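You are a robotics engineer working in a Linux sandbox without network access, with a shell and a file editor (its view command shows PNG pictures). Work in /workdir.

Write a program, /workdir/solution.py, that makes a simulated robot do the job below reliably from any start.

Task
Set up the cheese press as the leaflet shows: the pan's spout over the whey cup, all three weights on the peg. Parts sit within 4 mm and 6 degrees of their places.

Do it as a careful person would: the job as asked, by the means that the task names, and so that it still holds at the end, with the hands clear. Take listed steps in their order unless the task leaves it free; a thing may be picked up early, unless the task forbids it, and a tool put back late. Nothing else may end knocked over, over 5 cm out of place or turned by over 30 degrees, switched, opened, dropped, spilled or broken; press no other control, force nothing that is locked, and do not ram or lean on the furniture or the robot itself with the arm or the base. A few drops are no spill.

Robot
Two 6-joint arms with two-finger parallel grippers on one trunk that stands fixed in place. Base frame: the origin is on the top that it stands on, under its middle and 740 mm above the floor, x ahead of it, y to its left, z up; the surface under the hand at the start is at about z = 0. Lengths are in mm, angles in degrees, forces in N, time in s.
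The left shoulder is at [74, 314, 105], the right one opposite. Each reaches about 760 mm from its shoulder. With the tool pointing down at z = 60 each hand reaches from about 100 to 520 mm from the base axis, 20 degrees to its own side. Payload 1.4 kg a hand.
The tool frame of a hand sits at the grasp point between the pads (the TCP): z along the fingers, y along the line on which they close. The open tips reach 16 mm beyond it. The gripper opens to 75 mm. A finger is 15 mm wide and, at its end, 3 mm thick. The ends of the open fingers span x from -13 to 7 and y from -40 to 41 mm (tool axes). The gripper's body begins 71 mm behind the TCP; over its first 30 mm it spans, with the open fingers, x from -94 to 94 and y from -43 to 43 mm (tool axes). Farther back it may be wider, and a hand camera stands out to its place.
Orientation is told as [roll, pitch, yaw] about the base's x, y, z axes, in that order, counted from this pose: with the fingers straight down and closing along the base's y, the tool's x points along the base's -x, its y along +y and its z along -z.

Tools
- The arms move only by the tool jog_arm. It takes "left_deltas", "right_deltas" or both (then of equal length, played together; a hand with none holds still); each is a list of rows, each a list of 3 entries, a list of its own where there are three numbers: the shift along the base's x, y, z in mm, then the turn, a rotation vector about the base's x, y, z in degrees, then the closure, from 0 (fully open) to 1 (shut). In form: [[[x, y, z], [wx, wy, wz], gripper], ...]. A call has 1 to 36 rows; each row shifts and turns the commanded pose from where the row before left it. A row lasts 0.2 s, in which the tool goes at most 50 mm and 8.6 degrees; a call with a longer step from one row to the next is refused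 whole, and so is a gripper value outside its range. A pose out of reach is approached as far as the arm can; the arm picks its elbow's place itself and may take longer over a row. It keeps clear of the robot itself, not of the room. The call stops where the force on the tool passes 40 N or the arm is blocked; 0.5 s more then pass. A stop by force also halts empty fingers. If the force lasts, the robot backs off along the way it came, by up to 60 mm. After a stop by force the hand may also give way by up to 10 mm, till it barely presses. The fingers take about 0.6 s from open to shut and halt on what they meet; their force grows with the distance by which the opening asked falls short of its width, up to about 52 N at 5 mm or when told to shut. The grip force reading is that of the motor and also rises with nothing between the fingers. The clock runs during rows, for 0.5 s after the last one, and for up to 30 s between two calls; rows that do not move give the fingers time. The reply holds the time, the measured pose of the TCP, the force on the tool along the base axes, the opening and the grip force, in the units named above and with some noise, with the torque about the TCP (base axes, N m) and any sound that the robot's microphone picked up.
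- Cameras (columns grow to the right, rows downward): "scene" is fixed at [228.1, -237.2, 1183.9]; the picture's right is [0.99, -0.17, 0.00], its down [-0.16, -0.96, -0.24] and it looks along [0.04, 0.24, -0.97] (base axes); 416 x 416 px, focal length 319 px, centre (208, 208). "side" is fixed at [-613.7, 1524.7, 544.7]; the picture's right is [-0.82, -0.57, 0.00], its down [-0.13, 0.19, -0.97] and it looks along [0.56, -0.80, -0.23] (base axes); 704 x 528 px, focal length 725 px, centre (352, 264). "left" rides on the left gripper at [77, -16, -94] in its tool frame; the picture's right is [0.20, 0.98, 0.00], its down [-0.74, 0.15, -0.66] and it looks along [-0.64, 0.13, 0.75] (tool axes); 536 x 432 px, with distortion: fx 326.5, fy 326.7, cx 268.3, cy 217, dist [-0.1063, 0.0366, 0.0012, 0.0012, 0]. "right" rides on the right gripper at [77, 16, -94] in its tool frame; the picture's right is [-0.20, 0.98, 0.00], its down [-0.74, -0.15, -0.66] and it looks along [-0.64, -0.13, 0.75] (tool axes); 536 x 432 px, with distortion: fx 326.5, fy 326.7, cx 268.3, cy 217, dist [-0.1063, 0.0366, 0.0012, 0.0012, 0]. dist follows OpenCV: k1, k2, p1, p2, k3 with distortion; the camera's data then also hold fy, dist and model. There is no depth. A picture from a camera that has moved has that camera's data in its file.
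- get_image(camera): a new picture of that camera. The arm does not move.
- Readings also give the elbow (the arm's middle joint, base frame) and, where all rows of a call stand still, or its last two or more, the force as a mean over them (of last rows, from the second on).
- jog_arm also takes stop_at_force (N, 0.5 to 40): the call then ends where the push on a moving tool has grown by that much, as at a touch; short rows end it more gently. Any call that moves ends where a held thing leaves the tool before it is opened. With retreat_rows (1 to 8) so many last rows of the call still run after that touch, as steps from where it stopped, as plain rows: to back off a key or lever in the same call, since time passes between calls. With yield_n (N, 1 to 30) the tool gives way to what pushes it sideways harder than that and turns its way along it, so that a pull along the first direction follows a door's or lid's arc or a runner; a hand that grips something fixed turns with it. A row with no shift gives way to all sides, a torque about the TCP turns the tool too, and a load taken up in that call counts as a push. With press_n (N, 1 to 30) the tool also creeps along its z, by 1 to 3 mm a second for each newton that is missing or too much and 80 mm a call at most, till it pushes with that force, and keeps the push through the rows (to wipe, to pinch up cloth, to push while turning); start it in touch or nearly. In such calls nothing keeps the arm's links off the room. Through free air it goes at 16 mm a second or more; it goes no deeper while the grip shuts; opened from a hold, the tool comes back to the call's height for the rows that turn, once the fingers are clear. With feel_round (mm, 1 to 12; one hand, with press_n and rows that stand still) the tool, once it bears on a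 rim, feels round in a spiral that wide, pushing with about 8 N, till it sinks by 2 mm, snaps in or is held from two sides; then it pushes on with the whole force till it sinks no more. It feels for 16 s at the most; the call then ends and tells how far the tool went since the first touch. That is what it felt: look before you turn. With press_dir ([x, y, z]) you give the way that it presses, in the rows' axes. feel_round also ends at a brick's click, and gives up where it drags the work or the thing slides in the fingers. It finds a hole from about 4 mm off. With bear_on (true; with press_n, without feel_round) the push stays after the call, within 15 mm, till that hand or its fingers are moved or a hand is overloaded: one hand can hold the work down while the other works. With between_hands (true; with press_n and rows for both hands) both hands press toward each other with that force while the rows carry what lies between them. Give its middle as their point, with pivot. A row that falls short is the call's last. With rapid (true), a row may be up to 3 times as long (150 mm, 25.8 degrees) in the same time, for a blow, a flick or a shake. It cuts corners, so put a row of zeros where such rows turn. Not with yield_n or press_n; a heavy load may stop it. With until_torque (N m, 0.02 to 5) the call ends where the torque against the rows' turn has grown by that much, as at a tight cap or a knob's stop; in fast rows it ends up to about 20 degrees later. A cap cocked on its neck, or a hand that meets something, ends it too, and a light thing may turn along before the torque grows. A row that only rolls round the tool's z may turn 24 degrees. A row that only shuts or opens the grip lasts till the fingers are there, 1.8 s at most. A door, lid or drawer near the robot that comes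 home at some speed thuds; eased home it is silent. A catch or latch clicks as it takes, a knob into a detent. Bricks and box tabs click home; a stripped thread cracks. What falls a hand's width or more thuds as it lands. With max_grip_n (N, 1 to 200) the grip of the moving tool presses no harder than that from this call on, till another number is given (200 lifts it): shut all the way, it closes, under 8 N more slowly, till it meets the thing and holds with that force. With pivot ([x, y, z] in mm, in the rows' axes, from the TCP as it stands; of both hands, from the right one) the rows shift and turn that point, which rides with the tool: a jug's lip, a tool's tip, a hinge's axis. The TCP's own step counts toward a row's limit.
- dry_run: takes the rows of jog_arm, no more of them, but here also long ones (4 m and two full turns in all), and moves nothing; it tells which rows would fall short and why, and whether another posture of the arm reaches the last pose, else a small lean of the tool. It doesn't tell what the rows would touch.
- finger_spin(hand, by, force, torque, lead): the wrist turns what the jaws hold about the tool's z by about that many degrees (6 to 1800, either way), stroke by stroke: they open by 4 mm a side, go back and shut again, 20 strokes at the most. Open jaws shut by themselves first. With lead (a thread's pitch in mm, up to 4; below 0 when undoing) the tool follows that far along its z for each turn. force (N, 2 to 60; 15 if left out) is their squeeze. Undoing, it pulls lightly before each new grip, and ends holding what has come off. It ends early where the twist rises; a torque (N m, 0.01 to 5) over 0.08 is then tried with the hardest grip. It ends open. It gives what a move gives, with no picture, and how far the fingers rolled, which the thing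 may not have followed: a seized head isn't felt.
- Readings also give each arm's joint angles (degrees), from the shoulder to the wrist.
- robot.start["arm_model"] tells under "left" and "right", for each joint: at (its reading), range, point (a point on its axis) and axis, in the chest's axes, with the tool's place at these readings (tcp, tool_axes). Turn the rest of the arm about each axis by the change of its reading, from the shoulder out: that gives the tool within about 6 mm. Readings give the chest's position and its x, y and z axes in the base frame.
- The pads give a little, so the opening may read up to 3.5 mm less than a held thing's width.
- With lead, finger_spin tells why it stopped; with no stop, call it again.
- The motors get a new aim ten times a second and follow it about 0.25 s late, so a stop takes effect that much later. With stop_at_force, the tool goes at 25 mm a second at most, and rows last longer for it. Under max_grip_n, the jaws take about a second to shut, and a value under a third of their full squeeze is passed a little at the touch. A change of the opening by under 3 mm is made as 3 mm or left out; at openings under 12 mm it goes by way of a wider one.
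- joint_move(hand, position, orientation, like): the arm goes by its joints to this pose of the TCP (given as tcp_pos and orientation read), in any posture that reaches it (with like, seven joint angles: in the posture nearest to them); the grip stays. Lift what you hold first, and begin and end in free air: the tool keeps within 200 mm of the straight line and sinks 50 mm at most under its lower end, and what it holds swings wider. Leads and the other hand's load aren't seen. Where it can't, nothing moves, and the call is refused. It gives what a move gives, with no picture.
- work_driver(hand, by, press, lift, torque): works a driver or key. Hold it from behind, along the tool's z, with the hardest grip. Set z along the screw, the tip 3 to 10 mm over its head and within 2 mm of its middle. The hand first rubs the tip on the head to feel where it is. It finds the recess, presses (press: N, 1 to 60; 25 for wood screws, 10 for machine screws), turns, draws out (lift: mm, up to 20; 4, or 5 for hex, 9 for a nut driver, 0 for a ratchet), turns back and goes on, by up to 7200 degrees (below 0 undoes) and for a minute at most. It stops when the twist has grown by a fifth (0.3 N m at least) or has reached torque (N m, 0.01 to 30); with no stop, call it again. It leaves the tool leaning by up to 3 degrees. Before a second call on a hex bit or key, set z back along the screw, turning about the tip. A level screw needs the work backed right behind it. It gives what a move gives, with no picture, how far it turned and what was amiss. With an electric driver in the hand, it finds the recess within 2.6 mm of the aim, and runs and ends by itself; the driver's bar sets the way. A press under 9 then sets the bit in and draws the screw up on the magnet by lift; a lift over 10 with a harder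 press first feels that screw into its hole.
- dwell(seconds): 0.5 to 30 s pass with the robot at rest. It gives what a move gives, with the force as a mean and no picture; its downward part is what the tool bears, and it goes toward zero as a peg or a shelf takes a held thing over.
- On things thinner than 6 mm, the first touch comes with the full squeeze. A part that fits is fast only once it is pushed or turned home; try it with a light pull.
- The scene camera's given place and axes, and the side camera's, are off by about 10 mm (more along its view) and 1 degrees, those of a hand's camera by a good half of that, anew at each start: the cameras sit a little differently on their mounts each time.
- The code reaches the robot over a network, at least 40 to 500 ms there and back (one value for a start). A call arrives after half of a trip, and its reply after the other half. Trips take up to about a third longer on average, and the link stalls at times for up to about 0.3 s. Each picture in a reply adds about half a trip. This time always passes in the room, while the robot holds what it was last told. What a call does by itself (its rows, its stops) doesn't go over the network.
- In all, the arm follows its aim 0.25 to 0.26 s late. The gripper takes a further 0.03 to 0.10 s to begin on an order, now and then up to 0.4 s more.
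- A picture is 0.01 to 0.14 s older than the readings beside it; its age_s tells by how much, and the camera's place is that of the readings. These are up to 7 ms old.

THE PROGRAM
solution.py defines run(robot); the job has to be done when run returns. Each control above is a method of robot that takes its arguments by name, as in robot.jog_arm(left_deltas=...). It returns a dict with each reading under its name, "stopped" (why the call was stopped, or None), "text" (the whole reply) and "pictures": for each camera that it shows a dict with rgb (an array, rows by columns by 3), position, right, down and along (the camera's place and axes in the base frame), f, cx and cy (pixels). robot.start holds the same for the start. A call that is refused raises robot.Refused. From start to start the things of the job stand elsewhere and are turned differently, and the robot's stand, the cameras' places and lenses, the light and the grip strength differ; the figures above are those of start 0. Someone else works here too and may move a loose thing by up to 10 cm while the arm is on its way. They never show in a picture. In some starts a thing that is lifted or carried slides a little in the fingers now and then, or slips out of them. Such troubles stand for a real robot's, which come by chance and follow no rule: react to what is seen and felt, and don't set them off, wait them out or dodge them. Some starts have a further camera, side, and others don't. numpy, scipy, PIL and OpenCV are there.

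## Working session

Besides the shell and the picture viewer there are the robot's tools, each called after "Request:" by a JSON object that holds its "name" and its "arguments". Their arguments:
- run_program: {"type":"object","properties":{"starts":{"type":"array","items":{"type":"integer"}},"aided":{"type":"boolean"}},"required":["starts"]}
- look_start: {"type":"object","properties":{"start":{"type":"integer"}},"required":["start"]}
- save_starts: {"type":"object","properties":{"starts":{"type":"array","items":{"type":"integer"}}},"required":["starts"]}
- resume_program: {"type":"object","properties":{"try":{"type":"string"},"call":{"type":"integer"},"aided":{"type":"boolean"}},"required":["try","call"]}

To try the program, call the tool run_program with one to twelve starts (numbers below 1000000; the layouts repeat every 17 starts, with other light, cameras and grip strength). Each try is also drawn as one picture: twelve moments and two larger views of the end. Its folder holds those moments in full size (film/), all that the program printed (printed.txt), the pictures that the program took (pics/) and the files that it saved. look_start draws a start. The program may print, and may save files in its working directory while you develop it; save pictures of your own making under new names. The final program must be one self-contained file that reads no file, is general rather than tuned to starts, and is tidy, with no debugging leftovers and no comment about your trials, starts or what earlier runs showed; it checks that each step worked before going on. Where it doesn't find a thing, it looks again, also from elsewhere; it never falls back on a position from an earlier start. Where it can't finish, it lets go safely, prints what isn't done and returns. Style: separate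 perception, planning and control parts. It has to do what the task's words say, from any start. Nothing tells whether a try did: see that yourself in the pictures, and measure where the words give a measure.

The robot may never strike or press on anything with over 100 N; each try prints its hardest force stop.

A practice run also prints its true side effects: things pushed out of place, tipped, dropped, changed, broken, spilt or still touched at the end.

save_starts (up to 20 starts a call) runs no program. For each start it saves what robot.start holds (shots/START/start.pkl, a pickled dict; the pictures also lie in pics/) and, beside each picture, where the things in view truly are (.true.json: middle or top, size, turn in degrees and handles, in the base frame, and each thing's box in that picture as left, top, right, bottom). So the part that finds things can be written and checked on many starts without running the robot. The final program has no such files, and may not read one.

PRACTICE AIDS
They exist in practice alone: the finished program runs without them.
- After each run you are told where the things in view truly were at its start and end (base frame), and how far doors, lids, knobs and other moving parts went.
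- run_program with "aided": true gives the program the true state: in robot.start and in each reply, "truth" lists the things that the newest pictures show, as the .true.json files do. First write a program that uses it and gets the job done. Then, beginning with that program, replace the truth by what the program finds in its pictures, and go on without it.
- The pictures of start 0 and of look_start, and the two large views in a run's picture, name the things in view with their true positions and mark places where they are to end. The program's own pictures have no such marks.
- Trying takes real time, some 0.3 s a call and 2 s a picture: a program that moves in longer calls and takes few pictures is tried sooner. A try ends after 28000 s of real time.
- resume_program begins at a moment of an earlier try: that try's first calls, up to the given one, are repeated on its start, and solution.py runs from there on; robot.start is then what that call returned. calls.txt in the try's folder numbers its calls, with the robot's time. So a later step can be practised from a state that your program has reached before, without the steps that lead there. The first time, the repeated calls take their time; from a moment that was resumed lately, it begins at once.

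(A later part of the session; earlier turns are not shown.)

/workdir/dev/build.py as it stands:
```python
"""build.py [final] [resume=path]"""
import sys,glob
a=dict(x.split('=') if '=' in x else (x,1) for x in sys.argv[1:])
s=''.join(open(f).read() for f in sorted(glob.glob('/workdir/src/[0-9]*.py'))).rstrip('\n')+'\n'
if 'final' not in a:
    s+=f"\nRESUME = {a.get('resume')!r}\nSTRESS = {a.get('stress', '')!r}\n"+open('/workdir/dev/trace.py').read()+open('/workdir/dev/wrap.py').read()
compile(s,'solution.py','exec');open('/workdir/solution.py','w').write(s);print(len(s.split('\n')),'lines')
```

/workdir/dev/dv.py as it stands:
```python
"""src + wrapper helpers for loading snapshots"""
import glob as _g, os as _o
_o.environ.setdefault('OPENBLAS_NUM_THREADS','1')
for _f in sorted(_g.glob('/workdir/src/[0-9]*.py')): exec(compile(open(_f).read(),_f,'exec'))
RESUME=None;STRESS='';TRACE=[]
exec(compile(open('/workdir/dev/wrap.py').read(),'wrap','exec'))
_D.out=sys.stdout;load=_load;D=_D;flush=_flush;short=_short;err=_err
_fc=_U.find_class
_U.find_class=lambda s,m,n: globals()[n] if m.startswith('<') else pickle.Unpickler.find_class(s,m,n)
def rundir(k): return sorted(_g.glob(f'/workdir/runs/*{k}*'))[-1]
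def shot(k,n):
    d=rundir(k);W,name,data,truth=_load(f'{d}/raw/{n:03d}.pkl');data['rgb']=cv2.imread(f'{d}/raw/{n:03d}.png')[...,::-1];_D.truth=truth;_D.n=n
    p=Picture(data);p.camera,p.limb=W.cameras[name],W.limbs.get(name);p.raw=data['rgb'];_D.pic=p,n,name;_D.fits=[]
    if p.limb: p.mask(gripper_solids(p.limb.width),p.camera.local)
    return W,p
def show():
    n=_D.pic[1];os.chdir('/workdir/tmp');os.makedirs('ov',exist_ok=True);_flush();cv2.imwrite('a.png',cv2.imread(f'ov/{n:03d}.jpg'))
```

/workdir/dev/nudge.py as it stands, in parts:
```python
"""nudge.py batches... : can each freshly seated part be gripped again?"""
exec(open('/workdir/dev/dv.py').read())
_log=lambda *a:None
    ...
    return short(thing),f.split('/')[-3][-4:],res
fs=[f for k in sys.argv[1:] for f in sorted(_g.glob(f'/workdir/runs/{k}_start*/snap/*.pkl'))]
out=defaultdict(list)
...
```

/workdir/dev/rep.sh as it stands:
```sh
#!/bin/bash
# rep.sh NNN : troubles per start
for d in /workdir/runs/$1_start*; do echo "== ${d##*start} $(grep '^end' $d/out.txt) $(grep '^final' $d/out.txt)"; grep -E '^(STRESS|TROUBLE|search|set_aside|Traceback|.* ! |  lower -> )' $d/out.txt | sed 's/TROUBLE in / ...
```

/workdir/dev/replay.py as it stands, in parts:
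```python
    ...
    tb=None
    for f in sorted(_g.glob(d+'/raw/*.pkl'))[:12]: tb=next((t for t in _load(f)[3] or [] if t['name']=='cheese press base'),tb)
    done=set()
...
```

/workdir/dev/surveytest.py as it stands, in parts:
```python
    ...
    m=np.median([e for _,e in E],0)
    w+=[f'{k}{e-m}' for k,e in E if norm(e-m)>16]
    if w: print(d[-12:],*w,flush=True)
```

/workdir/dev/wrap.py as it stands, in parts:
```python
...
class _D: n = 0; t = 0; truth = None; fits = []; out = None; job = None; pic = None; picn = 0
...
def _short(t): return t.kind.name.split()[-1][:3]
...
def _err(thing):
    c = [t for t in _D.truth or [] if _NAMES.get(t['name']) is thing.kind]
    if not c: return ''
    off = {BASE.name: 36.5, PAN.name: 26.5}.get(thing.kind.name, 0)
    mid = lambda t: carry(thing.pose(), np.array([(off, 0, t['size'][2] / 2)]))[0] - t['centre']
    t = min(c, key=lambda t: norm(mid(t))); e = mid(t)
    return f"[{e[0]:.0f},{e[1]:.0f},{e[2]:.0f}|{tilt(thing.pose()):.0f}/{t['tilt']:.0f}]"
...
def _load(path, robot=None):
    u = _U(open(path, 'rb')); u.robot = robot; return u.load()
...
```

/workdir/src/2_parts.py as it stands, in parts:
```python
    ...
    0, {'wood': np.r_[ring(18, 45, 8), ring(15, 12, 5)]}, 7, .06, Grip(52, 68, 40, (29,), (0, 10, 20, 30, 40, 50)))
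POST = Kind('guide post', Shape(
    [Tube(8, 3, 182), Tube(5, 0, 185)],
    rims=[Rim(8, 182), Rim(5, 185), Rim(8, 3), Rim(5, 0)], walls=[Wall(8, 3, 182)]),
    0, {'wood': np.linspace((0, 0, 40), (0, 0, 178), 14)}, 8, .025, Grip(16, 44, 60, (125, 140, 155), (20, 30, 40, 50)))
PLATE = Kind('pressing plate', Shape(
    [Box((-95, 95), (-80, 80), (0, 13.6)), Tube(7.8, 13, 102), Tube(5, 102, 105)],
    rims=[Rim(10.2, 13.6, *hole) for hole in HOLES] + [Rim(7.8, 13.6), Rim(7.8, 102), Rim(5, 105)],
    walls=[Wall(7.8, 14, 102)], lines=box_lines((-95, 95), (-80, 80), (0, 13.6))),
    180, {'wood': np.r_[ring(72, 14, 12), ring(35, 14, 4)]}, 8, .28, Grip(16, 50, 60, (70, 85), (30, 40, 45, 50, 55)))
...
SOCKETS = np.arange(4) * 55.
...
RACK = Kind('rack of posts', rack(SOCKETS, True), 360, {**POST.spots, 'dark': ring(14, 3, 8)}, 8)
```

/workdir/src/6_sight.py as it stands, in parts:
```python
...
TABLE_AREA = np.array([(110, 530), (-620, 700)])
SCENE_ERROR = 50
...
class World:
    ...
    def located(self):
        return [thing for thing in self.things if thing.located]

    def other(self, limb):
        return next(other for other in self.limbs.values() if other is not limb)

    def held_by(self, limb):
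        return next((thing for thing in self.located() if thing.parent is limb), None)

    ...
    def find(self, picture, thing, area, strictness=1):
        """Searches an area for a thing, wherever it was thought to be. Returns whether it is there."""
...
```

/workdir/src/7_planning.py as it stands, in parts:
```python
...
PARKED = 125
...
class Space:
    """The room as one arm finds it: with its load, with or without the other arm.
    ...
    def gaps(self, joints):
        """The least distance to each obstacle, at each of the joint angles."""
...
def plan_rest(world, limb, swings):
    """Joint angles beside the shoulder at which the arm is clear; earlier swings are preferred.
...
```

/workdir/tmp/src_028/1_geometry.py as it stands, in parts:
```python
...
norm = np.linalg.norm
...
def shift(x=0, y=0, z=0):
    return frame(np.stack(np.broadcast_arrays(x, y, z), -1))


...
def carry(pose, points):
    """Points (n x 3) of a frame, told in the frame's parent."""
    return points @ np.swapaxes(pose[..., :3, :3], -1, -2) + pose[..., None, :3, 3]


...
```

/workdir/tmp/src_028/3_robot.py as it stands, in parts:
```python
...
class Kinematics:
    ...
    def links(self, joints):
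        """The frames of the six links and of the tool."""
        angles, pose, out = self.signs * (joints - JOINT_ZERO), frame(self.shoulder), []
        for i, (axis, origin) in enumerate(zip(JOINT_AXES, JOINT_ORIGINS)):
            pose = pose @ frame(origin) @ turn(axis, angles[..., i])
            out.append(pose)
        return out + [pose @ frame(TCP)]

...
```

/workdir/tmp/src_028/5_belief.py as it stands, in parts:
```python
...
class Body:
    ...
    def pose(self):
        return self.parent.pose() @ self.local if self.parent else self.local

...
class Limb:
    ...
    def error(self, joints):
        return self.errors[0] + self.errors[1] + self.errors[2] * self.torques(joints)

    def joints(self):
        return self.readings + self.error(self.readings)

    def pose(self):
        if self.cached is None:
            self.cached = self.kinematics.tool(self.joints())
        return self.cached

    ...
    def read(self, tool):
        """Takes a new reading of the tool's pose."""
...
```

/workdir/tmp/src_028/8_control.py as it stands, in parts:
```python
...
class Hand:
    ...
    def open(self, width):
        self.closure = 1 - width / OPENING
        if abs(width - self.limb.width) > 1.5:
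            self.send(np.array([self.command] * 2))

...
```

```bash
cd /workdir && cat > dev/resttest.py <<'E'
exec(open('/workdir/dev/dv.py').read())
from collections import Counter
r=np.random.default_rng(0);fs=[f for k in('021','022','024','027') for f in _g.glob(f'/workdir/runs/{k}_start*/raw/*.pkl')]
C=Counter()
for f in r.choice(fs,400,replace=False):
    W=_load(f)[0]
    for gone in (None,PLATE,POST):
        c=[t for t in W.things if t.kind is gone and not t.held]
        for t in W.things: t.in_doubt=False
        if c: c[0].in_doubt=True
        for L in W.limbs.values():
            h=W.held_by(L);keep=L.errors.copy();L.errors[0]=r.normal(0,3.5,6)
            for sw in((20,50,85,125),(PARKED,85,50)):
                try: plan_rest(W,L,sw);ok=True
                except OutOfReach: ok=False
                C[gone and gone.name,h and short(h),ok]+=1
            L.errors=keep
for k in sorted({k[:2] for k in C},key=str): print(k,C[k+(True,)],'fail',C[k+(False,)])
E
timeout 550 python3 dev/resttest.py &
cd /workdir && cat > dev/surveytest2.py <<'E'
"""first overview of each dev run with the camera put off by some cm"""
exec(open('/workdir/dev/dv.py').read())
import re
_log=lambda *a:None
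r=np.random.default_rng(1)
for d in [d for k in sys.argv[1:] for d in sorted(_g.glob(f'/workdir/runs/{k}_start*'))]:
    ns=sorted(int(f.split('/')[-1][:-4]) for f in _g.glob(d+'/raw/*.pkl'))
    W,p=shot(d.split('/')[-1],ns[0]);w=[];E=[];v=np.r_[r.choice((-30,35)),r.normal()*20,0];p.camera.local=shift(*v)@p.camera.local;t0=time.process_time()
    for t in W.things:
        for k,x in dict(last_place=None,fell=False,refuted=[]).items(): t.__dict__.setdefault(k,x)
        ok=W.find(p,t,TABLE_AREA+(-SCENE_ERROR,SCENE_ERROR));e=_err(t)
        if not ok: w.append('NO '+_short(t));continue
        if e: E.append((_short(t),np.array(re.findall(r'-?\d+',e)[:2],float)))
        if t.kind is RACK:
            P=carry(t.pose(),np.outer(SOCKETS,(1,0,0)))[:,:2].mean(0);T=[x['centre'][:2] for x in _D.truth if x['name']=='guide post']
            if len(T)==4: E.append(('rack',P-np.mean(T,0)))
    m=np.median([e for _,e in E],0)
    w+=[f'{k}{e-m}' for k,e in E if norm(e-m)>16]
    print(d[-12:],m,'%.0fs'%(time.process_time()-t0),*w,flush=True)
E
timeout 550 python3 dev/surveytest2.py 021 022 024 027; wait
```

```text
021_start216 [-28.   1.] 11s
021_start217 [39.  2.] 10s
('guide post', 'blo') 32 fail 0
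('guide post', 'cup') 12 fail 12
('guide post', 'fol') 58 fail 0
('guide post', 'mou') 42 fail 12
('guide post', 'pan') 24 fail 4
('guide post', 'pla') 44 fail 0
('guide post', 'pos') 82 fail 98
('guide post', 'wei') 80 fail 6
('guide post', None) 1094 fail 0
('pressing plate', 'blo') 32 fail 0
('pressing plate', 'cup') 20 fail 4
('pressing plate', 'fol') 58 fail 0
('pressing plate', 'mou') 54 fail 0
('pressing plate', 'pan') 28 fail 0
('pressing plate', 'pla') 44 fail 0
('pressing plate', 'pos') 170 fail 10
('pressing plate', 'wei') 84 fail 2
('pressing plate', None) 1094 fail 0
(None, 'blo') 32 fail 0
(None, 'cup') 22 fail 2
(None, 'fol') 58 fail 0
(None, 'mou') 54 fail 0
(None, 'pan') 28 fail 0
(None, 'pla') 44 fail 0
(None, 'pos') 180 fail 0
(None, 'wei') 84 fail 2
(None, None) 1094 fail 0
021_start218 [24. 37.] 10s
021_start219 [54.  0.] 10s wei[-91.  -7.]
021_start220 [-19.   6.] 9s
021_start221 [46. 10.] 11s
021_start222 [-44.  -7.] 11s wei[87.  2.] wei[88.  1.]
021_start223 [-26.  16.] 9s
021_start224 [42. -8.] 10s blo[-17.  -3.]
021_start225 [-31.   0.] 9s
021_start226 [-35.  27.] 10s wei[73. -2.]
021_start227 [-39.  10.] 9s
022_start228 [44. -6.] 11s blo[17. -4.]
022_start229 [-32.  -5.] 9s
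022_start230 [-35.  27.] 9s
022_start231 [-29.  27.] 12s
022_start232 [ 19. -57.] 11s
022_start233 [46.   1.9] 9s
022_start234 [21.  1.] 9s
022_start235 [-59.  14.] 10s
024_start242 [-55. -17.] 9s wei[100. -13.] wei[81. 16.]
024_start243 [-19.  17.] 10s
024_start244 [ 9. 10.] 9s
024_start245 [45. 29.] 9s wei[-87.  -2.]
024_start246 [ 48. -40.] 9s wei[-93.   4.]
024_start247 [63.  2.] 9s wei[-91.   2.] wei[-102.    0.]
27_start1002 [-41.  -6.] 9s
27_start1013 [32.  3.] 10s
27_start1014 [7. 0.] 10s blo[21. -4.]
27_start1015 [-25.  11.] 9s
27_start1016 [25.9  9. ] 10s
27_start1017 [39. 14.] 9s
27_start1019 [19. 17.] 12s
27_start1021 [30. 40.] 10s
```

```bash
cd /workdir && cat dev/trace.py && python3 dev/build.py && rm -rf tmp/src_030 && cp -r src tmp/src_030; df -h . | tail -1
```

```text
TRACE = ['survey', 'fit', 'pick', 'place', 'lower', 'release', 'search', 'watch', 'rest', 'recover', 'set_aside', 'learn_arm', 'withdraw', 'line_up', 'inspect', 'see_facing', 'view', 'look_again', 'follow_fall']
2517 lines
/dev/vda        252G   19G   64G  23% /
```

Request:
{"name": "run_program", "arguments": {"starts": [1059,1060,1076,1077,1078,1079,1080,1081,1082,1083], "aided": true}}

```text
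start 1059: the program ran to its end; ended at 1283 s after 847 calls; force stops 0; side effects: none; picture: runs/031_start1059/film.png
truly, at the start (base frame, mm): cheese press base middle [350.0, 171.0, 27.0], turned 159.0 degrees; guide post middle [511.0, 607.0, 101.0], turned -92.0 degrees; guide post middle [509.0, 552.0, 101.0], turned -92.0 degrees; guide post middle [508.0, 497.0, 101.0], turned -92.0 degrees; guide post middle [506.0, 442.0, 101.0], turned -92.0 degrees; whey cup middle [317.0, -440.0, 28.0], turned -160.0 degrees; drip pan middle [231.0, -260.0, 18.0], turned 131.0 degrees; filled cheese mould middle [409.0, -183.0, 48.0], turned -147.0 degrees; round follower middle [430.0, -345.0, 27.0], turned -90.0 degrees; pusher block middle [465.0, -451.0, 31.0], turned -91.0 degrees; pressing plate middle [334.0, 532.0, 61.0], turned -92.0 degrees; iron weight middle [232.0, 371.0, 20.0], turned -60.0 degrees; iron weight middle [368.0, 357.0, 21.0], turned -1.0 degrees; iron weight middle [447.0, 355.0, 21.0], turned -12.0 degrees; right press board middle [345.0, -315.0, 4.0], turned -90.0 degrees; left press board middle [392.0, 485.0, 17.0], turned -92.0 degrees
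truly, at the end (base frame, mm): cheese press base middle [350.0, 171.0, 27.0], turned 159.0 degrees; guide post middle [340.0, 241.0, 113.0], turned -133.0 degrees; guide post middle [295.0, 126.0, 113.0], turned -166.0 degrees; guide post middle [474.0, 189.0, 113.0], turned -145.0 degrees; guide post middle [429.0, 74.0, 113.0], turned -141.0 degrees; whey cup middle [266.0, 204.0, 26.0], turned -37.0 degrees; drip pan middle [359.0, 168.0, 60.0], turned 158.0 degrees; filled cheese mould middle [385.0, 158.0, 96.0], turned -109.0 degrees; round follower middle [387.0, 158.0, 129.0], turned -29.0 degrees; pusher block middle [387.0, 158.0, 145.0], turned -23.0 degrees; pressing plate middle [384.0, 157.0, 220.0], turned 159.0 degrees; iron weight middle [385.0, 157.0, 247.0], turned -50.0 degrees; iron weight middle [383.0, 156.0, 221.0], turned -38.0 degrees; iron weight middle [385.0, 157.0, 195.0], turned -44.0 degrees; right press board middle [345.0, -315.0, 4.0], turned -90.0 degrees; left press board middle [392.0, 485.0, 17.0], turned -92.0 degrees
The cheese press is set up.

start 1060: the program ran to its end; ended at 846 s after 751 calls; force stops 0; side effects: none; picture: runs/031_start1060/film.png
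truly, at the start (base frame, mm): cheese press base middle [246.0, 127.0, 27.0], turned -172.0 degrees; guide post middle [500.0, 552.0, 101.0], turned -89.0 degrees; guide post middle [501.0, 497.0, 101.0], turned -89.0 degrees; guide post middle [502.0, 442.0, 101.0], turned -89.0 degrees; guide post middle [502.0, 387.0, 101.0], turned -89.0 degrees; whey cup middle [325.0, -268.0, 28.0], turned -14.0 degrees; drip pan middle [186.0, -210.0, 17.0], turned 97.0 degrees; filled cheese mould middle [294.0, -400.0, 48.0], turned -95.0 degrees; round follower middle [428.0, -405.0, 27.0], turned -90.0 degrees; pusher block middle [431.0, -488.0, 31.0], turned 83.0 degrees; pressing plate middle [307.0, 466.0, 61.0], turned 95.0 degrees; iron weight middle [257.0, 295.0, 21.0], turned -63.0 degrees; iron weight middle [356.0, 303.0, 21.0], turned -1.0 degrees; iron weight middle [441.0, 295.0, 21.0], turned -66.0 degrees; right press board middle [343.0, -375.0, 4.0], turned -90.0 degrees; left press board middle [387.0, 426.0, 17.0], turned -89.0 degrees
truly, at the end (base frame, mm): cheese press base middle [246.0, 127.0, 27.0], turned -172.0 degrees; guide post middle [202.0, 184.0, 113.0], turned -157.0 degrees; guide post middle [219.0, 61.0, 113.0], turned -176.0 degrees; guide post middle [345.0, 203.0, 113.0], turned -125.0 degrees; guide post middle [362.0, 80.0, 113.0], turned -137.0 degrees; whey cup middle [156.0, 113.0, 26.0], turned -25.0 degrees; drip pan middle [255.0, 129.0, 60.0], turned -172.0 degrees; filled cheese mould middle [282.0, 132.0, 96.0], turned -9.0 degrees; round follower middle [281.0, 133.0, 129.0], turned -10.0 degrees; pusher block middle [281.0, 132.0, 145.0], turned 179.0 degrees; pressing plate middle [282.0, 133.0, 220.0],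 turned 8.0 degrees; iron weight middle [282.0, 132.0, 247.0], turned -45.0 degrees; iron weight middle [282.0, 132.0, 221.0], turned -7.0 degrees; iron weight middle [283.0, 132.0, 195.0], turned -72.0 degrees; right press board middle [343.0, -375.0, 4.0], turned -90.0 degrees; left press board middle [387.0, 426.0, 17.0], turned -89.0 degrees
The cheese press is set up.

start 1076: the program ran to its end; ended at 999 s after 858 calls; force stops 0; side effects: none; picture: runs/031_start1076/film.png
truly, at the start (base frame, mm): cheese press base middle [350.0, 171.0, 27.0], turned 159.0 degrees; guide post middle [511.0, 607.0, 101.0], turned -92.0 degrees; guide post middle [509.0, 552.0, 101.0], turned -92.0 degrees; guide post middle [508.0, 497.0, 101.0], turned -92.0 degrees; guide post middle [506.0, 442.0, 101.0], turned -92.0 degrees; whey cup middle [317.0, -440.0, 28.0], turned -160.0 degrees; drip pan middle [231.0, -260.0, 18.0], turned 131.0 degrees; filled cheese mould middle [409.0, -183.0, 48.0], turned -147.0 degrees; round follower middle [430.0, -345.0, 27.0], turned -90.0 degrees; pusher block middle [465.0, -451.0, 31.0], turned -91.0 degrees; pressing plate middle [334.0, 532.0, 61.0], turned -92.0 degrees; iron weight middle [232.0, 371.0, 20.0], turned -60.0 degrees; iron weight middle [368.0, 357.0, 21.0], turned -1.0 degrees; iron weight middle [447.0, 355.0, 21.0], turned -12.0 degrees; right press board middle [345.0, -315.0, 4.0], turned -90.0 degrees; left press board middle [392.0, 485.0, 17.0], turned -92.0 degrees
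truly, at the end (base frame, mm): cheese press base middle [350.0, 171.0, 27.0], turned 159.0 degrees; guide post middle [340.0, 242.0, 113.0], turned -140.0 degrees; guide post middle [295.0, 126.0, 113.0], turned -165.0 degrees; guide post middle [474.0, 189.0, 113.0], turned -136.0 degrees; guide post middle [429.0, 74.0, 113.0], turned -152.0 degrees; whey cup middle [266.0, 204.0, 26.0], turned -37.0 degrees; drip pan middle [359.0, 167.0, 60.0], turned 159.0 degrees; filled cheese mould middle [384.0, 158.0, 96.0], turned -111.0 degrees; round follower middle [383.0, 156.0, 129.0], turned -38.0 degrees; pusher block middle [383.0, 157.0, 145.0], turned -29.0 degrees; pressing plate middle [384.0, 156.0, 220.0], turned 159.0 degrees; iron weight middle [384.0, 156.0, 247.0], turned -56.0 degrees; iron weight middle [384.0, 157.0, 221.0], turned -48.0 degrees; iron weight middle [385.0, 155.0, 195.0], turned -44.0 degrees; right press board middle [345.0, -315.0, 4.0], turned -90.0 degrees; left press board middle [392.0, 485.0, 17.0], turned -92.0 degrees
The cheese press is set up.

start 1077: the program ran to its end; ended at 999 s after 729 calls; force stops 0; side effects: none; picture: runs/031_start1077/film.png
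truly, at the start (base frame, mm): cheese press base middle [246.0, 127.0, 27.0], turned -172.0 degrees; guide post middle [500.0, 552.0, 101.0], turned -89.0 degrees; guide post middle [501.0, 497.0, 101.0], turned -89.0 degrees; guide post middle [502.0, 442.0, 101.0], turned -89.0 degrees; guide post middle [502.0, 387.0, 101.0], turned -89.0 degrees; whey cup middle [325.0, -268.0, 28.0], turned -14.0 degrees; drip pan middle [186.0, -210.0, 17.0], turned 97.0 degrees; filled cheese mould middle [294.0, -400.0, 48.0], turned -95.0 degrees; round follower middle [428.0, -405.0, 27.0], turned -90.0 degrees; pusher block middle [431.0, -488.0, 31.0], turned 83.0 degrees; pressing plate middle [307.0, 466.0, 61.0], turned 95.0 degrees; iron weight middle [257.0, 295.0, 21.0], turned -63.0 degrees; iron weight middle [356.0, 303.0, 21.0], turned -1.0 degrees; iron weight middle [441.0, 295.0, 21.0], turned -66.0 degrees; right press board middle [343.0, -375.0, 4.0], turned -90.0 degrees; left press board middle [387.0, 426.0, 17.0], turned -89.0 degrees
truly, at the end (base frame, mm): cheese press base middle [246.0, 127.0, 27.0], turned -172.0 degrees; guide post middle [203.0, 183.0, 113.0], turned -153.0 degrees; guide post middle [219.0, 61.0, 113.0], turned -177.0 degrees; guide post middle [346.0, 203.0, 113.0], turned -127.0 degrees; guide post middle [362.0, 79.0, 113.0], turned -138.0 degrees; whey cup middle [156.0, 114.0, 26.0], turned -6.0 degrees; drip pan middle [255.0, 128.0, 60.0], turned -172.0 degrees; filled cheese mould middle [282.0, 132.0, 96.0], turned -9.0 degrees; round follower middle [283.0, 132.0, 129.0], turned -8.0 degrees; pusher block middle [283.0, 131.0, 145.0], turned 180.0 degrees; pressing plate middle [282.0, 131.0, 220.0], turned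 8.0 degrees; iron weight middle [282.0, 130.0, 247.0], turned -50.0 degrees; iron weight middle [282.0, 130.0, 221.0], turned -8.0 degrees; iron weight middle [282.0, 130.0, 195.0], turned -83.0 degrees; right press board middle [343.0, -375.0, 4.0], turned -90.0 degrees; left press board middle [387.0, 426.0, 17.0], turned -89.0 degrees
The cheese press is set up.

start 1078: the program ran to its end; ended at 1272 s after 844 calls; force stops 0; side effects: none; picture: runs/031_start1078/film.png
truly, at the start (base frame, mm): cheese press base middle [223.0, 100.0, 27.0], turned -174.0 degrees; guide post middle [505.0, 500.0, 101.0], turned -90.0 degrees; guide post middle [505.0, 445.0, 101.0], turned -90.0 degrees; guide post middle [505.0, 390.0, 101.0], turned -90.0 degrees; guide post middle [505.0, 335.0, 101.0], turned -90.0 degrees; whey cup middle [193.0, -533.0, 28.0], turned 43.0 degrees; drip pan middle [236.0, -262.0, 18.0], turned -158.0 degrees; filled cheese mould middle [400.0, -319.0, 48.0], turned -87.0 degrees; round follower middle [417.0, -433.0, 27.0], turned -87.0 degrees; pusher block middle [328.0, -521.0, 31.0], turned -15.0 degrees; pressing plate middle [242.0, 441.0, 61.0], turned -92.0 degrees; iron weight middle [397.0, 342.0, 21.0], turned -116.0 degrees; iron weight middle [380.0, 263.0, 21.0], turned -90.0 degrees; iron weight middle [470.0, 263.0, 21.0], turned -90.0 degrees; right press board middle [330.0, -408.0, 4.0], turned -87.0 degrees; left press board middle [390.0, 375.0, 17.0], turned -90.0 degrees
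truly, at the end (base frame, mm): cheese press base middle [223.0, 100.0, 27.0], turned -174.0 degrees; guide post middle [181.0, 158.0, 113.0], turned -159.0 degrees; guide post middle [324.0, 175.0, 113.0], turned -134.0 degrees; guide post middle [195.0, 35.0, 113.0], turned -163.0 degrees; guide post middle [338.0, 51.0, 113.0], turned -144.0 degrees; whey cup middle [133.0, 89.0, 26.0], turned 106.0 degrees; drip pan middle [232.0, 101.0, 60.0], turned -174.0 degrees; filled cheese mould middle [259.0, 105.0, 96.0], turned -24.0 degrees; round follower middle [258.0, 105.0, 129.0], turned -6.0 degrees; pusher block middle [258.0, 104.0, 145.0], turned 89.0 degrees; pressing plate middle [257.0, 105.0, 220.0], turned -174.0 degrees; iron weight middle [259.0, 105.0, 221.0], turned 162.0 degrees; iron weight middle [257.0, 104.0, 247.0], turned -106.0 degrees; iron weight middle [258.0, 104.0, 195.0], turned -93.0 degrees; right press board middle [330.0, -408.0, 4.0], turned -87.0 degrees; left press board middle [390.0, 375.0, 17.0], turned -90.0 degrees
The cheese press is set up.

start 1079: the program ran to its end; ended at 884 s after 804 calls; force stops 0; side effects: none; picture: runs/031_start1079/film.png
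truly, at the start (base frame, mm): cheese press base middle [374.0, 163.0, 27.0], turned 108.0 degrees; guide post middle [505.0, 650.0, 101.0], turned -90.0 degrees; guide post middle [505.0, 595.0, 101.0], turned -90.0 degrees; guide post middle [505.0, 540.0, 101.0], turned -90.0 degrees; guide post middle [505.0, 485.0, 101.0], turned -90.0 degrees; whey cup middle [292.0, -352.0, 28.0], turned 116.0 degrees; drip pan middle [230.0, -212.0, 18.0], turned 154.0 degrees; filled cheese mould middle [411.0, -178.0, 48.0], turned -89.0 degrees; round follower middle [427.0, -314.0, 27.0], turned -43.0 degrees; pusher block middle [370.0, -424.0, 28.0], turned -178.0 degrees; pressing plate middle [330.0, 570.0, 61.0], turned -90.0 degrees; iron weight middle [241.0, 423.0, 21.0], turned 165.0 degrees; iron weight middle [380.0, 413.0, 21.0], turned -90.0 degrees; iron weight middle [470.0, 413.0, 21.0], turned -90.0 degrees; right press board middle [338.0, -264.0, 4.0], turned -89.0 degrees; left press board middle [390.0, 525.0, 17.0], turned -90.0 degrees
truly, at the end (base frame, mm): cheese press base middle [374.0, 163.0, 27.0], turned 108.0 degrees; guide post middle [305.0, 177.0, 113.0], turned -156.0 degrees; guide post middle [422.0, 216.0, 113.0], turned -141.0 degrees; guide post middle [350.0, 41.0, 113.0], turned -170.0 degrees; guide post middle [468.0, 80.0, 113.0], turned -136.0 degrees; whey cup middle [347.0, 250.0, 26.0], turned 9.0 degrees; drip pan middle [377.0, 153.0, 60.0], turned 109.0 degrees; filled cheese mould middle [385.0, 129.0, 96.0], turned -53.0 degrees; pusher block middle [388.0, 129.0, 145.0], turned -86.0 degrees; pressing plate middle [383.0, 130.0, 220.0], turned 109.0 degrees; iron weight middle [382.0, 130.0, 247.0], turned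 78.0 degrees; iron weight middle [384.0, 129.0, 221.0], turned -137.0 degrees; iron weight middle [384.0, 129.0, 195.0], turned -136.0 degrees; right press board middle [338.0, -264.0, 4.0], turned -89.0 degrees; left press board middle [390.0, 525.0, 17.0], turned -90.0 degrees; left cooling board middle [280.0, 440.0, -111.0], turned -90.0 degrees
The cheese press is set up.

start 1080: the program ran to its end; ended at 1321 s after 891 calls; force stops 0; side effects: none; picture: runs/031_start1080/film.png
truly, at the start (base frame, mm): cheese press base middle [334.0, 157.0, 27.0], turned -88.0 degrees; guide post middle [500.0, 642.0, 101.0], turned -89.0 degrees; guide post middle [500.0, 587.0, 101.0], turned -89.0 degrees; guide post middle [501.0, 532.0, 101.0], turned -89.0 degrees; guide post middle [502.0, 477.0, 101.0], turned -89.0 degrees; whey cup middle [292.0, -378.0, 28.0], turned -30.0 degrees; drip pan middle [202.0, -231.0, 18.0], turned 97.0 degrees; filled cheese mould middle [420.0, -180.0, 48.0], turned -90.0 degrees; round follower middle [385.0, -291.0, 27.0], turned -85.0 degrees; pusher block middle [455.0, -399.0, 31.0], turned 72.0 degrees; pressing plate middle [296.0, 565.0, 61.0], turned -8.0 degrees; iron weight middle [278.0, 400.0, 21.0], turned -5.0 degrees; iron weight middle [379.0, 403.0, 21.0], turned -89.0 degrees; iron weight middle [469.0, 405.0, 21.0], turned -89.0 degrees; right press board middle [345.0, -265.0, 4.0], turned -90.0 degrees; almond ring middle [188.0, 518.0, -99.0], turned -90.0 degrees
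truly, at the end (base frame, mm): cheese press base middle [334.0, 157.0, 27.0], turned -88.0 degrees; guide post middle [268.0, 262.0, 113.0], turned -129.0 degrees; guide post middle [274.0, 118.0, 113.0], turned -170.0 degrees; guide post middle [392.0, 268.0, 113.0], turned -129.0 degrees; guide post middle [398.0, 124.0, 113.0], turned -138.0 degrees; whey cup middle [337.0, 66.0, 26.0], turned 91.0 degrees; drip pan middle [333.0, 167.0, 60.0], turned -89.0 degrees; filled cheese mould middle [333.0, 193.0, 96.0], turned -57.0 degrees; round follower middle [333.0, 194.0, 129.0], turned -78.0 degrees; pusher block middle [332.0, 194.0, 145.0], turned 169.0 degrees; pressing plate middle [333.0, 193.0, 220.0], turned -88.0 degrees; iron weight middle [334.0, 193.0, 247.0], turned -8.0 degrees; iron weight middle [332.0, 194.0, 221.0], turned -132.0 degrees; iron weight middle [334.0, 192.0, 195.0], turned -132.0 degrees; right press board middle [345.0, -265.0, 4.0], turned -90.0 degrees; left press board middle [387.0, 515.0, 17.0], turned -89.0 degrees
The cheese press is set up.

start 1081: the program ran to its end; ended at 912 s after 806 calls; force stops 0; side effects: none; picture: runs/031_start1081/film.png
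truly, at the start (base frame, mm): cheese press base middle [398.0, 53.0, 27.0], turned -93.0 degrees; guide post middle [500.0, 542.0, 101.0], turned -90.0 degrees; guide post middle [500.0, 487.0, 101.0], turned -90.0 degrees; guide post middle [500.0, 432.0, 101.0], turned -90.0 degrees; guide post middle [499.0, 377.0, 101.0], turned -90.0 degrees; whey cup middle [198.0, -492.0, 28.0], turned -162.0 degrees; drip pan middle [229.0, -202.0, 18.0], turned 128.0 degrees; filled cheese mould middle [408.0, -260.0, 48.0], turned 160.0 degrees; round follower middle [405.0, -381.0, 27.0], turned -89.0 degrees; pusher block middle [343.0, -513.0, 28.0], turned -180.0 degrees; pressing plate middle [312.0, 440.0, 61.0], turned -8.0 degrees; iron weight middle [245.0, 290.0, 21.0], turned 156.0 degrees; iron weight middle [374.0, 305.0, 21.0], turned -90.0 degrees; iron weight middle [464.0, 305.0, 21.0], turned -90.0 degrees; right press board middle [320.0, -352.0, 4.0], turned -89.0 degrees; left press board middle [384.0, 417.0, 17.0], turned -90.0 degrees
truly, at the end (base frame, mm): cheese press base middle [398.0, 53.0, 27.0], turned -93.0 degrees; guide post middle [341.0, 165.0, 113.0], turned -147.0 degrees; guide post middle [334.0, 21.0, 113.0], turned -157.0 degrees; guide post middle [464.0, 159.0, 113.0], turned -127.0 degrees; guide post middle [458.0, 15.0, 113.0], turned -133.0 degrees; whey cup middle [393.0, -38.0, 26.0], turned -24.0 degrees; drip pan middle [397.0, 63.0, 60.0], turned -94.0 degrees; filled cheese mould middle [400.0, 90.0, 96.0], turned -156.0 degrees; round follower middle [402.0, 91.0, 129.0], turned -31.0 degrees; pusher block middle [401.0, 91.0, 145.0], turned -80.0 degrees; pressing plate middle [399.0, 91.0, 220.0], turned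 -93.0 degrees; iron weight middle [398.0, 92.0, 247.0], turned -175.0 degrees; iron weight middle [399.0, 90.0, 221.0], turned -151.0 degrees; iron weight middle [400.0, 91.0, 195.0], turned -141.0 degrees; right press board middle [320.0, -352.0, 4.0], turned -89.0 degrees; left press board middle [385.0, 417.0, 17.0], turned -90.0 degrees
The cheese press is set up.

start 1082: the simulator could not run this start; take another

start 1083: the program ran to its end; ended at 977 s after 826 calls; force stops 0; side effects: none; picture: runs/031_start1083/film.png
truly, at the start (base frame, mm): cheese press base middle [349.0, 71.0, 27.0], turned -111.0 degrees; guide post middle [505.0, 550.0, 101.0], turned -90.0 degrees; guide post middle [505.0, 495.0, 101.0], turned -90.0 degrees; guide post middle [505.0, 440.0, 101.0], turned -90.0 degrees; guide post middle [505.0, 385.0, 101.0], turned -90.0 degrees; whey cup middle [261.0, -525.0, 26.0], turned -12.0 degrees; drip pan middle [225.0, -317.0, 18.0], turned 95.0 degrees; filled cheese mould middle [390.0, -271.0, 48.0], turned -172.0 degrees; round follower middle [430.0, -395.0, 27.0], turned -90.0 degrees; pusher block middle [373.0, -499.0, 31.0], turned -168.0 degrees; pressing plate middle [389.0, 452.0, 61.0], turned -90.0 degrees; iron weight middle [235.0, 320.0, 20.0], turned -89.0 degrees; iron weight middle [369.0, 301.0, 21.0], turned -127.0 degrees; iron weight middle [470.0, 313.0, 21.0], turned -90.0 degrees; right press board middle [345.0, -365.0, 4.0], turned -90.0 degrees; left press board middle [390.0, 425.0, 17.0], turned -90.0 degrees
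truly, at the end (base frame, mm): cheese press base middle [349.0, 71.0, 27.0], turned -111.0 degrees; guide post middle [330.0, 194.0, 113.0], turned -142.0 degrees; guide post middle [278.0, 60.0, 113.0], turned -156.0 degrees; guide post middle [445.0, 150.0, 113.0], turned -132.0 degrees; guide post middle [394.0, 15.0, 113.0], turned -141.0 degrees; whey cup middle [315.0, -14.0, 26.0], turned 136.0 degrees; drip pan middle [352.0, 81.0, 60.0], turned -111.0 degrees; filled cheese mould middle [361.0, 106.0, 96.0], turned -143.0 degrees; round follower middle [361.0, 104.0, 129.0], turned -25.0 degrees; pusher block middle [362.0, 104.0, 145.0], turned -85.0 degrees; pressing plate middle [361.0, 104.0, 220.0], turned -112.0 degrees; iron weight middle [361.0, 105.0, 247.0], turned -110.0 degrees; iron weight middle [363.0, 104.0, 221.0], turned -168.0 degrees; iron weight middle [362.0, 105.0, 195.0], turned -102.0 degrees; right press board middle [345.0, -365.0, 4.0], turned -90.0 degrees; left press board middle [390.0, 425.0, 17.0], turned -90.0 degrees
The cheese press is set up.
```

```bash
cd /workdir && ls -d runs/03*; ls runs/031_start1082 2>/dev/null; N=14 dev/rep.sh 031
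```

```text
runs/031_start1059
runs/031_start1060
runs/031_start1076
runs/031_start1077
runs/031_start1078
runs/031_start1079
runs/031_start1080
runs/031_start1081
runs/031_start1083
== 1059 end #846 t1282 real2437 cpu201 final pos1.1z20 pos0.4z20 pos1.1z20 pos0.2z20 cup1.4z6 pan0.5z50y-1 mou0.9z56 fol2.9z110 blo2.9z122 pla0.9z168y0 wei1.3z234 wei2.2z208 wei1.3z182
== 1060 end #750 t846 real1644 cpu186 final pos0.6z20 pos0.6z20 pos0.5z20 pos0.7z20 cup1.4z6 pan1.1z50y0 mou0.2z56 fol1.5z110 blo1.1z122 pla0.9z168y0 wei0.2z234 wei0.2z208 wei0.9z182
      1 pick: Missing('the whey cup was not in sight') @['pick', 'expect']
      1 search cup #40 t79
== 1076 end #857 t998 real1942 cpu199 final pos1.0z20 pos0.4z20 pos1.1z20 pos0.2z20 cup1.4z6 pan0.5z50y0 mou0.1z56 fol2.2z110 blo1.4z122 pla1.9z168y0 wei1.9z234 wei0.9z208 wei3.1z182
      1 pick: Missing('the pusher block was not in sight') @['pick', 'expect']
== 1077 end #728 t998 real1900 cpu187 final pos0.9z20 pos0.6z20 pos1.3z20 pos1.7z20 cup0.7z6 pan1.0z50y0 mou0.2z56 fol0.9z110 blo1.4z122 pla1.1z168y0 wei2.1z234 wei2.1z208 wei2.1z182
      1   #45 ! None ['the left forearm leant on something, up to 4 N']
== 1078 end #843 t1272 real2421 cpu223 final pos0.2z20 pos2.0z20 pos0.9z20 pos1.5z20 cup1.7z6 pan0.9z50y0 mou1.2z56 fol1.8z110 blo1.3z122 pla2.6z168y0 wei1.2z208 wei2.3z234 wei1.3z182
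      1   lower -> False
      1 pick: Stopped('the left arm stopped: stopped in row 7 (left hand): the held thing left the tool; the commanded pose is now the measured one') @['pick', 'settle', 'glide',
      1 search wei #713 t1080
      1 pick: Stopped('the left arm stopped: stopped in row 6 (left hand): the held thing left the tool; the commanded pose is now the measured one') @['pick', 'settle', 'glide',
      1 search wei #744 t1133
== 1079 end #803 t884 real1795 cpu179 final pos1.1z20 pos0.1z20 pos1.5z20 pos1.8z20 cup1.3z6 pan0.5z50y1 mou0.8z56 blo2.8z122 pla2.9z168y1 wei3.7z234 wei1.5z208 wei1.5z182
== 1080 end #890 t1320 real2367 cpu215 final pos1.3z20 pos1.5z20 pos0.4z20 pos0.9z20 cup0.5z6 pan0.2z50y-1 mou0.6z56 fol0.6z110 blo0.9z122 pla0.6z168y0 wei1.4z234 wei0.9z208 wei2.0z182
      1   lower -> False
== 1081 end #805 t912 real1824 cpu198 final pos0.9z20 pos0.3z20 pos1.8z20 pos0.7z20 cup0.4z6 pan1.1z50y-1 mou0.6z56 fol2.6z110 blo1.9z122 pla1.8z168y0 wei3.2z234 wei1.1z208 wei1.6z182
== 1083 end #825 t976 real1968 cpu193 final pos0.5z20 pos0.4z20 pos0.8z20 pos0.7z20 cup1.3z6 pan0.9z50y0 mou1.4z56 fol1.5z110 blo1.1z122 pla1.5z168y-1 wei1.1z234 wei1.4z208 wei0.1z182
```

```bash
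cd /workdir && grep -H "leant\|struck\|knock" runs/0[123]*/out.txt | cut -c1-170; for r in 031_start1077 027_start1014; do echo == $r; grep -B7 -A3 "leant" runs/$r/out.txt | cut -c1-210; done
```

```text
runs/027_start1014/out.txt:  #87 ! None ['the left forearm leant on something, up to 6 N']
runs/031_start1077/out.txt:  #45 ! None ['the left forearm leant on something, up to 4 N']
== 031_start1077
  #41 see r: mou76/121d1[4,-2,-1|1/0] cup77/266d1[1,1,-1|1/1] fol71/107d1[4,1,-3|0/0] blo58/56d9[6,-1,-4|3/0]
  move right goal [155.3 116.2   6. ] value 1.86 lean 20 grasp [ 0.  0. 32.] held [-0.6 -0.1 30.9]
place cup #41 t91
  #43 t97 mv r v26 n2 d420 to[155 116  99] off[1.8 1.3 0.7] 0.8deg F[ 0 -5 -2] 
line_up cup #43 t97
  doubt 2.61 z2.57
watch left #43 t97
  #45 ! None ['the left forearm leant on something, up to 4 N']
  #45 t102 mv l v40 n1 d171 to[231 256  92] off[ 0.6  0.3 -0. ] 0.9deg F[ 0 -1  2] 
  #45 open l (75,) -> w74.9 f0.1
  #46 see r: bas55/439d6[-1,2,0|0/0] cup84/265d0[-0,2,1|1/1] wei57/80d1[-2,2,0|0/0] wei74/100d1[-2,4,-0|1/0]
== 027_start1014
  #80 t126 mv r v40 n2 d302 to[ 195 -170  144] off[0.  1.5 2.6] 1.3deg F[1 2 1] 
  #81 open r (75,) -> w74.9 f0.0
  spout True 50.5>50.5 [51.0]
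  #82 see r: pan72/316d2[-4,0,1|0/0] mou78/57d4[-2,1,1|1/0]
  #83 open l (24,) -> w24.4 f0.1
rest right #83 t129
  #85 t132 mv r v40 n1 d223 to[ 257 -372  215] off[ 1.1 -0.1  0. ] 0.1deg F[-1  2 -2] 
  #87 ! None ['the left forearm leant on something, up to 6 N']
  #89 t142 mv l v40 n3 d540 to[ 175 -197   83] off[ 0.  -0.3  3.8] 0.7deg F[-1  5 -1] 
  spout True 50.0>50.0 [51.0]
  #90 see l: pan72/396d4[-4,-1,0|1/0] fol63/126d2[-4,1,-0|1/0]
```

```bash
cd /workdir && cat dev/selfc.py | head -30; cat > tmp/t.py <<'E'
exec(open('/workdir/dev/dv.py').read())
for run,n,m in(('031_start1077',45,46),('027_start1014',87,90)):
    S=pickle.load(open(f'/workdir/runs/{run}/sends.pkl','rb'));e=[s for s in S if s['n']<n and s['h']=='left'][-1]
    W=_load(f'/workdir/runs/{run}/raw/{m:03d}.pkl')[0];L=W.limbs['left'];print(run,e['n'],L.errors[0],'other',W.other(L).joints())
    sp=Space(W,L,other_at=W.other(L).joints())
    print([ 'floor','upper','c1','c2','leaf','basin','pole']+[short(t) for t in W.located() if t.parent is not L]+['other'])
    for c in np.r_[[e['q0']],e['cs']][::2]:
        j=c+L.error(c);K=L.kinematics.links(j);print(c.round(),K[2][:3,3].round(),K[3][:3,3].round(),K[-1][:3,3].round(),sp.gaps(j[None])[0].round().astype(int)[[0,1,2,3,4,5,6,-1]])
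E
python3 tmp/t.py
```

```text
import sys,re,pickle;sys.path.insert(0,'/workdir/dev')
from dv import *
W,p=shot('010',36);LM=W.limbs
out=pickle.load(open('/workdir/runs/011_start1/dry.pkl','rb'));B={};free=[]
for P,t in out:
    ms=re.findall(r'(left|right) hand would fall short.*?\(row (\d+): (.*?); short by ([\d.]+) mm',t)
    if not ms:
        if 'every' in t: free.append({h:P[h][-1] for h in P})
        continue
    h,k,why,sh=min(ms,key=lambda m:int(m[1]));k=int(k);K=LM[h].kinematics
    if k<8: why+=' early'
    d=norm((K.tool(P[h][k])-K.tool(P[h][k-1]))[:3,3]);f=np.clip(1-float(sh)/d,0,1)
    B.setdefault(why,[]).append(({g:P[g][k-1]+f*(P[g][k]-P[g][k-1]) for g in P},h,f))
    free.append({g:P[g][k-1] for g in P})
if __name__=='__main__':
  print({k:len(v) for k,v in B.items()},len(free))
  G=[]
  for q,h,f in B['the arm would meet the other arm']:
    a=[arm_balls(LM[g],q[g][None],75) for g in q];A,Bb=[np.r_[x[0][0],x[1][0]] for x in a]
    d=norm(A[:,None,:3]-Bb[:,:3],axis=2)-A[:,None,3]-Bb[:,3];n=len(a[0][0][0])
    G.append([d[:n,:n].min(),min(d[:n,n:].min(),d[n:,:n].min()),d[n:,n:].min(),f])
  G=np.array(G)
  for i in range(3): m=G[:,:3].argmin(1)==i;print(i,m.sum(),np.percentile(G[m,i],[0,10,50,90,100]))
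  print(np.percentile(G[:,3],[0,25,50,75,100]))
  for why in B:
    if 'body' in why:
      G=np.array([Space(W,LM[h]).gaps(q[h][None])[0,[1,2,3,6]] for q,h,f in B[why]]);print(why);print(G[np.argsort(-G.min(1))][:25].round().T)
031_start1077 43 [ 0.8 -1.   0.2 -0.9  2.3 -1.1] other [ 79.   32.   68.2  72.5 109.1  70. ]
['floor', 'upper', 'c1', 'c2', 'leaf', 'basin', 'pole', 'bas', 'pla', 'mou', 'pan', 'fol', 'cup', 'pos', 'blo', 'wei', 'wei', 'wei', 'pos', 'pos', 'pos', 'pos', 'other']
[-21. -22. 102.  76.  87.   1.] [-18. 271. 348.] [198. 351. 451.] [258. 371. 216.] [60 52 52 52 60 60 60 52]
[-22. -19. 105.  77.  84.   5.] [ -4. 276. 354.] [221. 361. 430.] [256. 359. 189.] [60 47 52 52 60 60 60 51]
[-23. -14. 108.  77.  78.  10.] [ 17. 283. 361.] [249. 376. 399.] [254. 341. 159.] [60 45 52 52 60 60 60 51]
[-24.  -9. 112.  78.  73.  15.] [ 38. 291. 365.] [270. 390. 366.] [249. 323. 135.] [60 47 52 52 60 60 60 51]
[-25.  -4. 116.  79.  67.  20.] [ 58. 299. 368.] [286. 402. 332.] [243. 305. 118.] [60 52 52 52 60 60 60 43]
[-26.   0. 119.  79.  62.  25.] [ 77. 308. 369.] [296. 412. 298.] [237. 287. 106.] [60 59 52 52 60 60 60 38]
[-27.   5. 123.  80.  57.  30.] [ 96. 318. 368.] [302. 420. 265.] [232. 272.  98.] [60 49 52 52 60 60 60 38]
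[-28.   9. 126.  81.  53.  34.] [113. 328. 366.] [303. 427. 232.] [229. 258.  94.] [56 40 52 52 60 60 60 44]
[-29.  11. 128.  81.  51.  36.] [120. 332. 365.] [302. 429. 220.] [228. 253.  93.] [52 37 52 52 60 60 60 47]
027_start1014 85 [-0.5 -0.7  0.3  0.9 -0.8 -0.1] other [-20.  -22.6 102.4  75.1  89.9   0.1]
['floor', 'upper', 'c1', 'c2', 'leaf', 'basin', 'pole', 'bas', 'pla', 'mou', 'pan', 'fol', 'cup', 'pos', 'blo', 'wei', 'wei', 'wei', 'pos', 'pos', 'pos', 'pos', 'other']
[-50.   9. 132.  82.  33.  87.] [100. 348. 366.] [226. 501. 210.] [296. 328. 122.] [41 42 52 52 60 60 60 60]
[-46.   9. 129.  80.  34.  83.] [104. 346. 365.] [245. 494. 218.] [303. 319. 122.] [44 52 52 52 60 60 60 60]
[-40.  10. 126.  77.  36.  77.] [110. 343. 365.] [270. 479. 226.] [310. 302. 122.] [50 60 52 52 60 60 60 60]
[-34.  10. 124.  75.  37.  72.] [115. 337. 365.] [293. 460. 236.] [317. 284. 123.] [60 60 52 52 60 60 60 60]
[-28.  10. 121.  72.  39.  66.] [118. 332. 365.] [314. 438. 247.] [322. 265. 123.] [60 60 52 52 60 60 60 60]
[-22.  10. 118.  70.  40.  60.] [122. 326. 365.] [333. 413. 258.] [327. 245. 124.] [60 60 52 52 60 60 60 60]
[-16.  10. 115.  67.  41.  55.] [125. 319. 365.] [348. 386. 269.] [330. 224. 125.] [60 60 52 52 60 60 60 60]
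[-10.  10. 112.  65.  43.  49.] [127. 313. 365.] [360. 357. 280.] [334. 203. 126.] [60 60 52 52 60 60 60 60]
[ -4.  10. 109.  62.  44.  43.] [128. 306. 365.] [368. 325. 291.] [337. 181. 128.] [60 60 52 52 60 60 60 60]
[  2.  11. 106.  60.  46.  37.] [131. 298. 364.] [375. 291. 300.] [337. 156. 127.] [60 60 52 52 60 60 60 60]
[  9.  12. 104.  58.  49.  32.] [136. 288. 363.] [378. 251. 305.] [334. 129. 120.] [60 60 52 52 60 60 60 60]
[ 16.  13. 101.  56.  53.  26.] [140. 277. 361.] [377. 210. 309.] [330. 101. 113.] [60 60 52 52 60 60 60 60]
[24. 15. 98. 54. 56. 20.] [142. 265. 360.] [370. 168. 314.] [324.  71. 108.] [60 60 52 52 60 60 60 60]
[31. 16. 95. 52. 59. 14.] [142. 252. 358.] [357. 127. 318.] [316.  39. 104.] [60 60 52 52 60 60 60 60]
[38. 17. 93. 50. 62.  8.] [140. 239. 356.] [339.  87. 322.] [305.   6. 102.] [60 60 52 52 60 60 60 60]
[45. 19. 90. 47. 65.  2.] [138. 223. 353.] [316.  47. 323.] [292. -32.  99.] [60 60 52 52 60 60 60 60]
[53. 22. 88. 43. 68. -3.] [134. 205. 349.] [288.   8. 318.] [274. -76.  92.] [60 60 52 52 60 60 60 60]
[60. 24. 85. 38. 70. -9.] [127. 187. 344.] [255. -29. 312.] [ 249. -121.   88.] [60 60 52 52 60 60 60 60]
[ 67.  27.  83.  33.  73. -15.] [116. 168. 339.] [214. -62. 305.] [ 215. -165.   86.] [60 60 52 52 60 60 60 60]
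[ 73.  29.  81.  30.  75. -20.] [105. 155. 334.] [178. -84. 300.] [ 182. -199.   85.] [60 60 52 52 60 60 54 21]
[ 74.  29.  80.  29.  75. -21.] [103. 153. 333.] [173. -87. 299.] [ 177. -204.   85.] [60 60 52 49 60 60 51 15]
```

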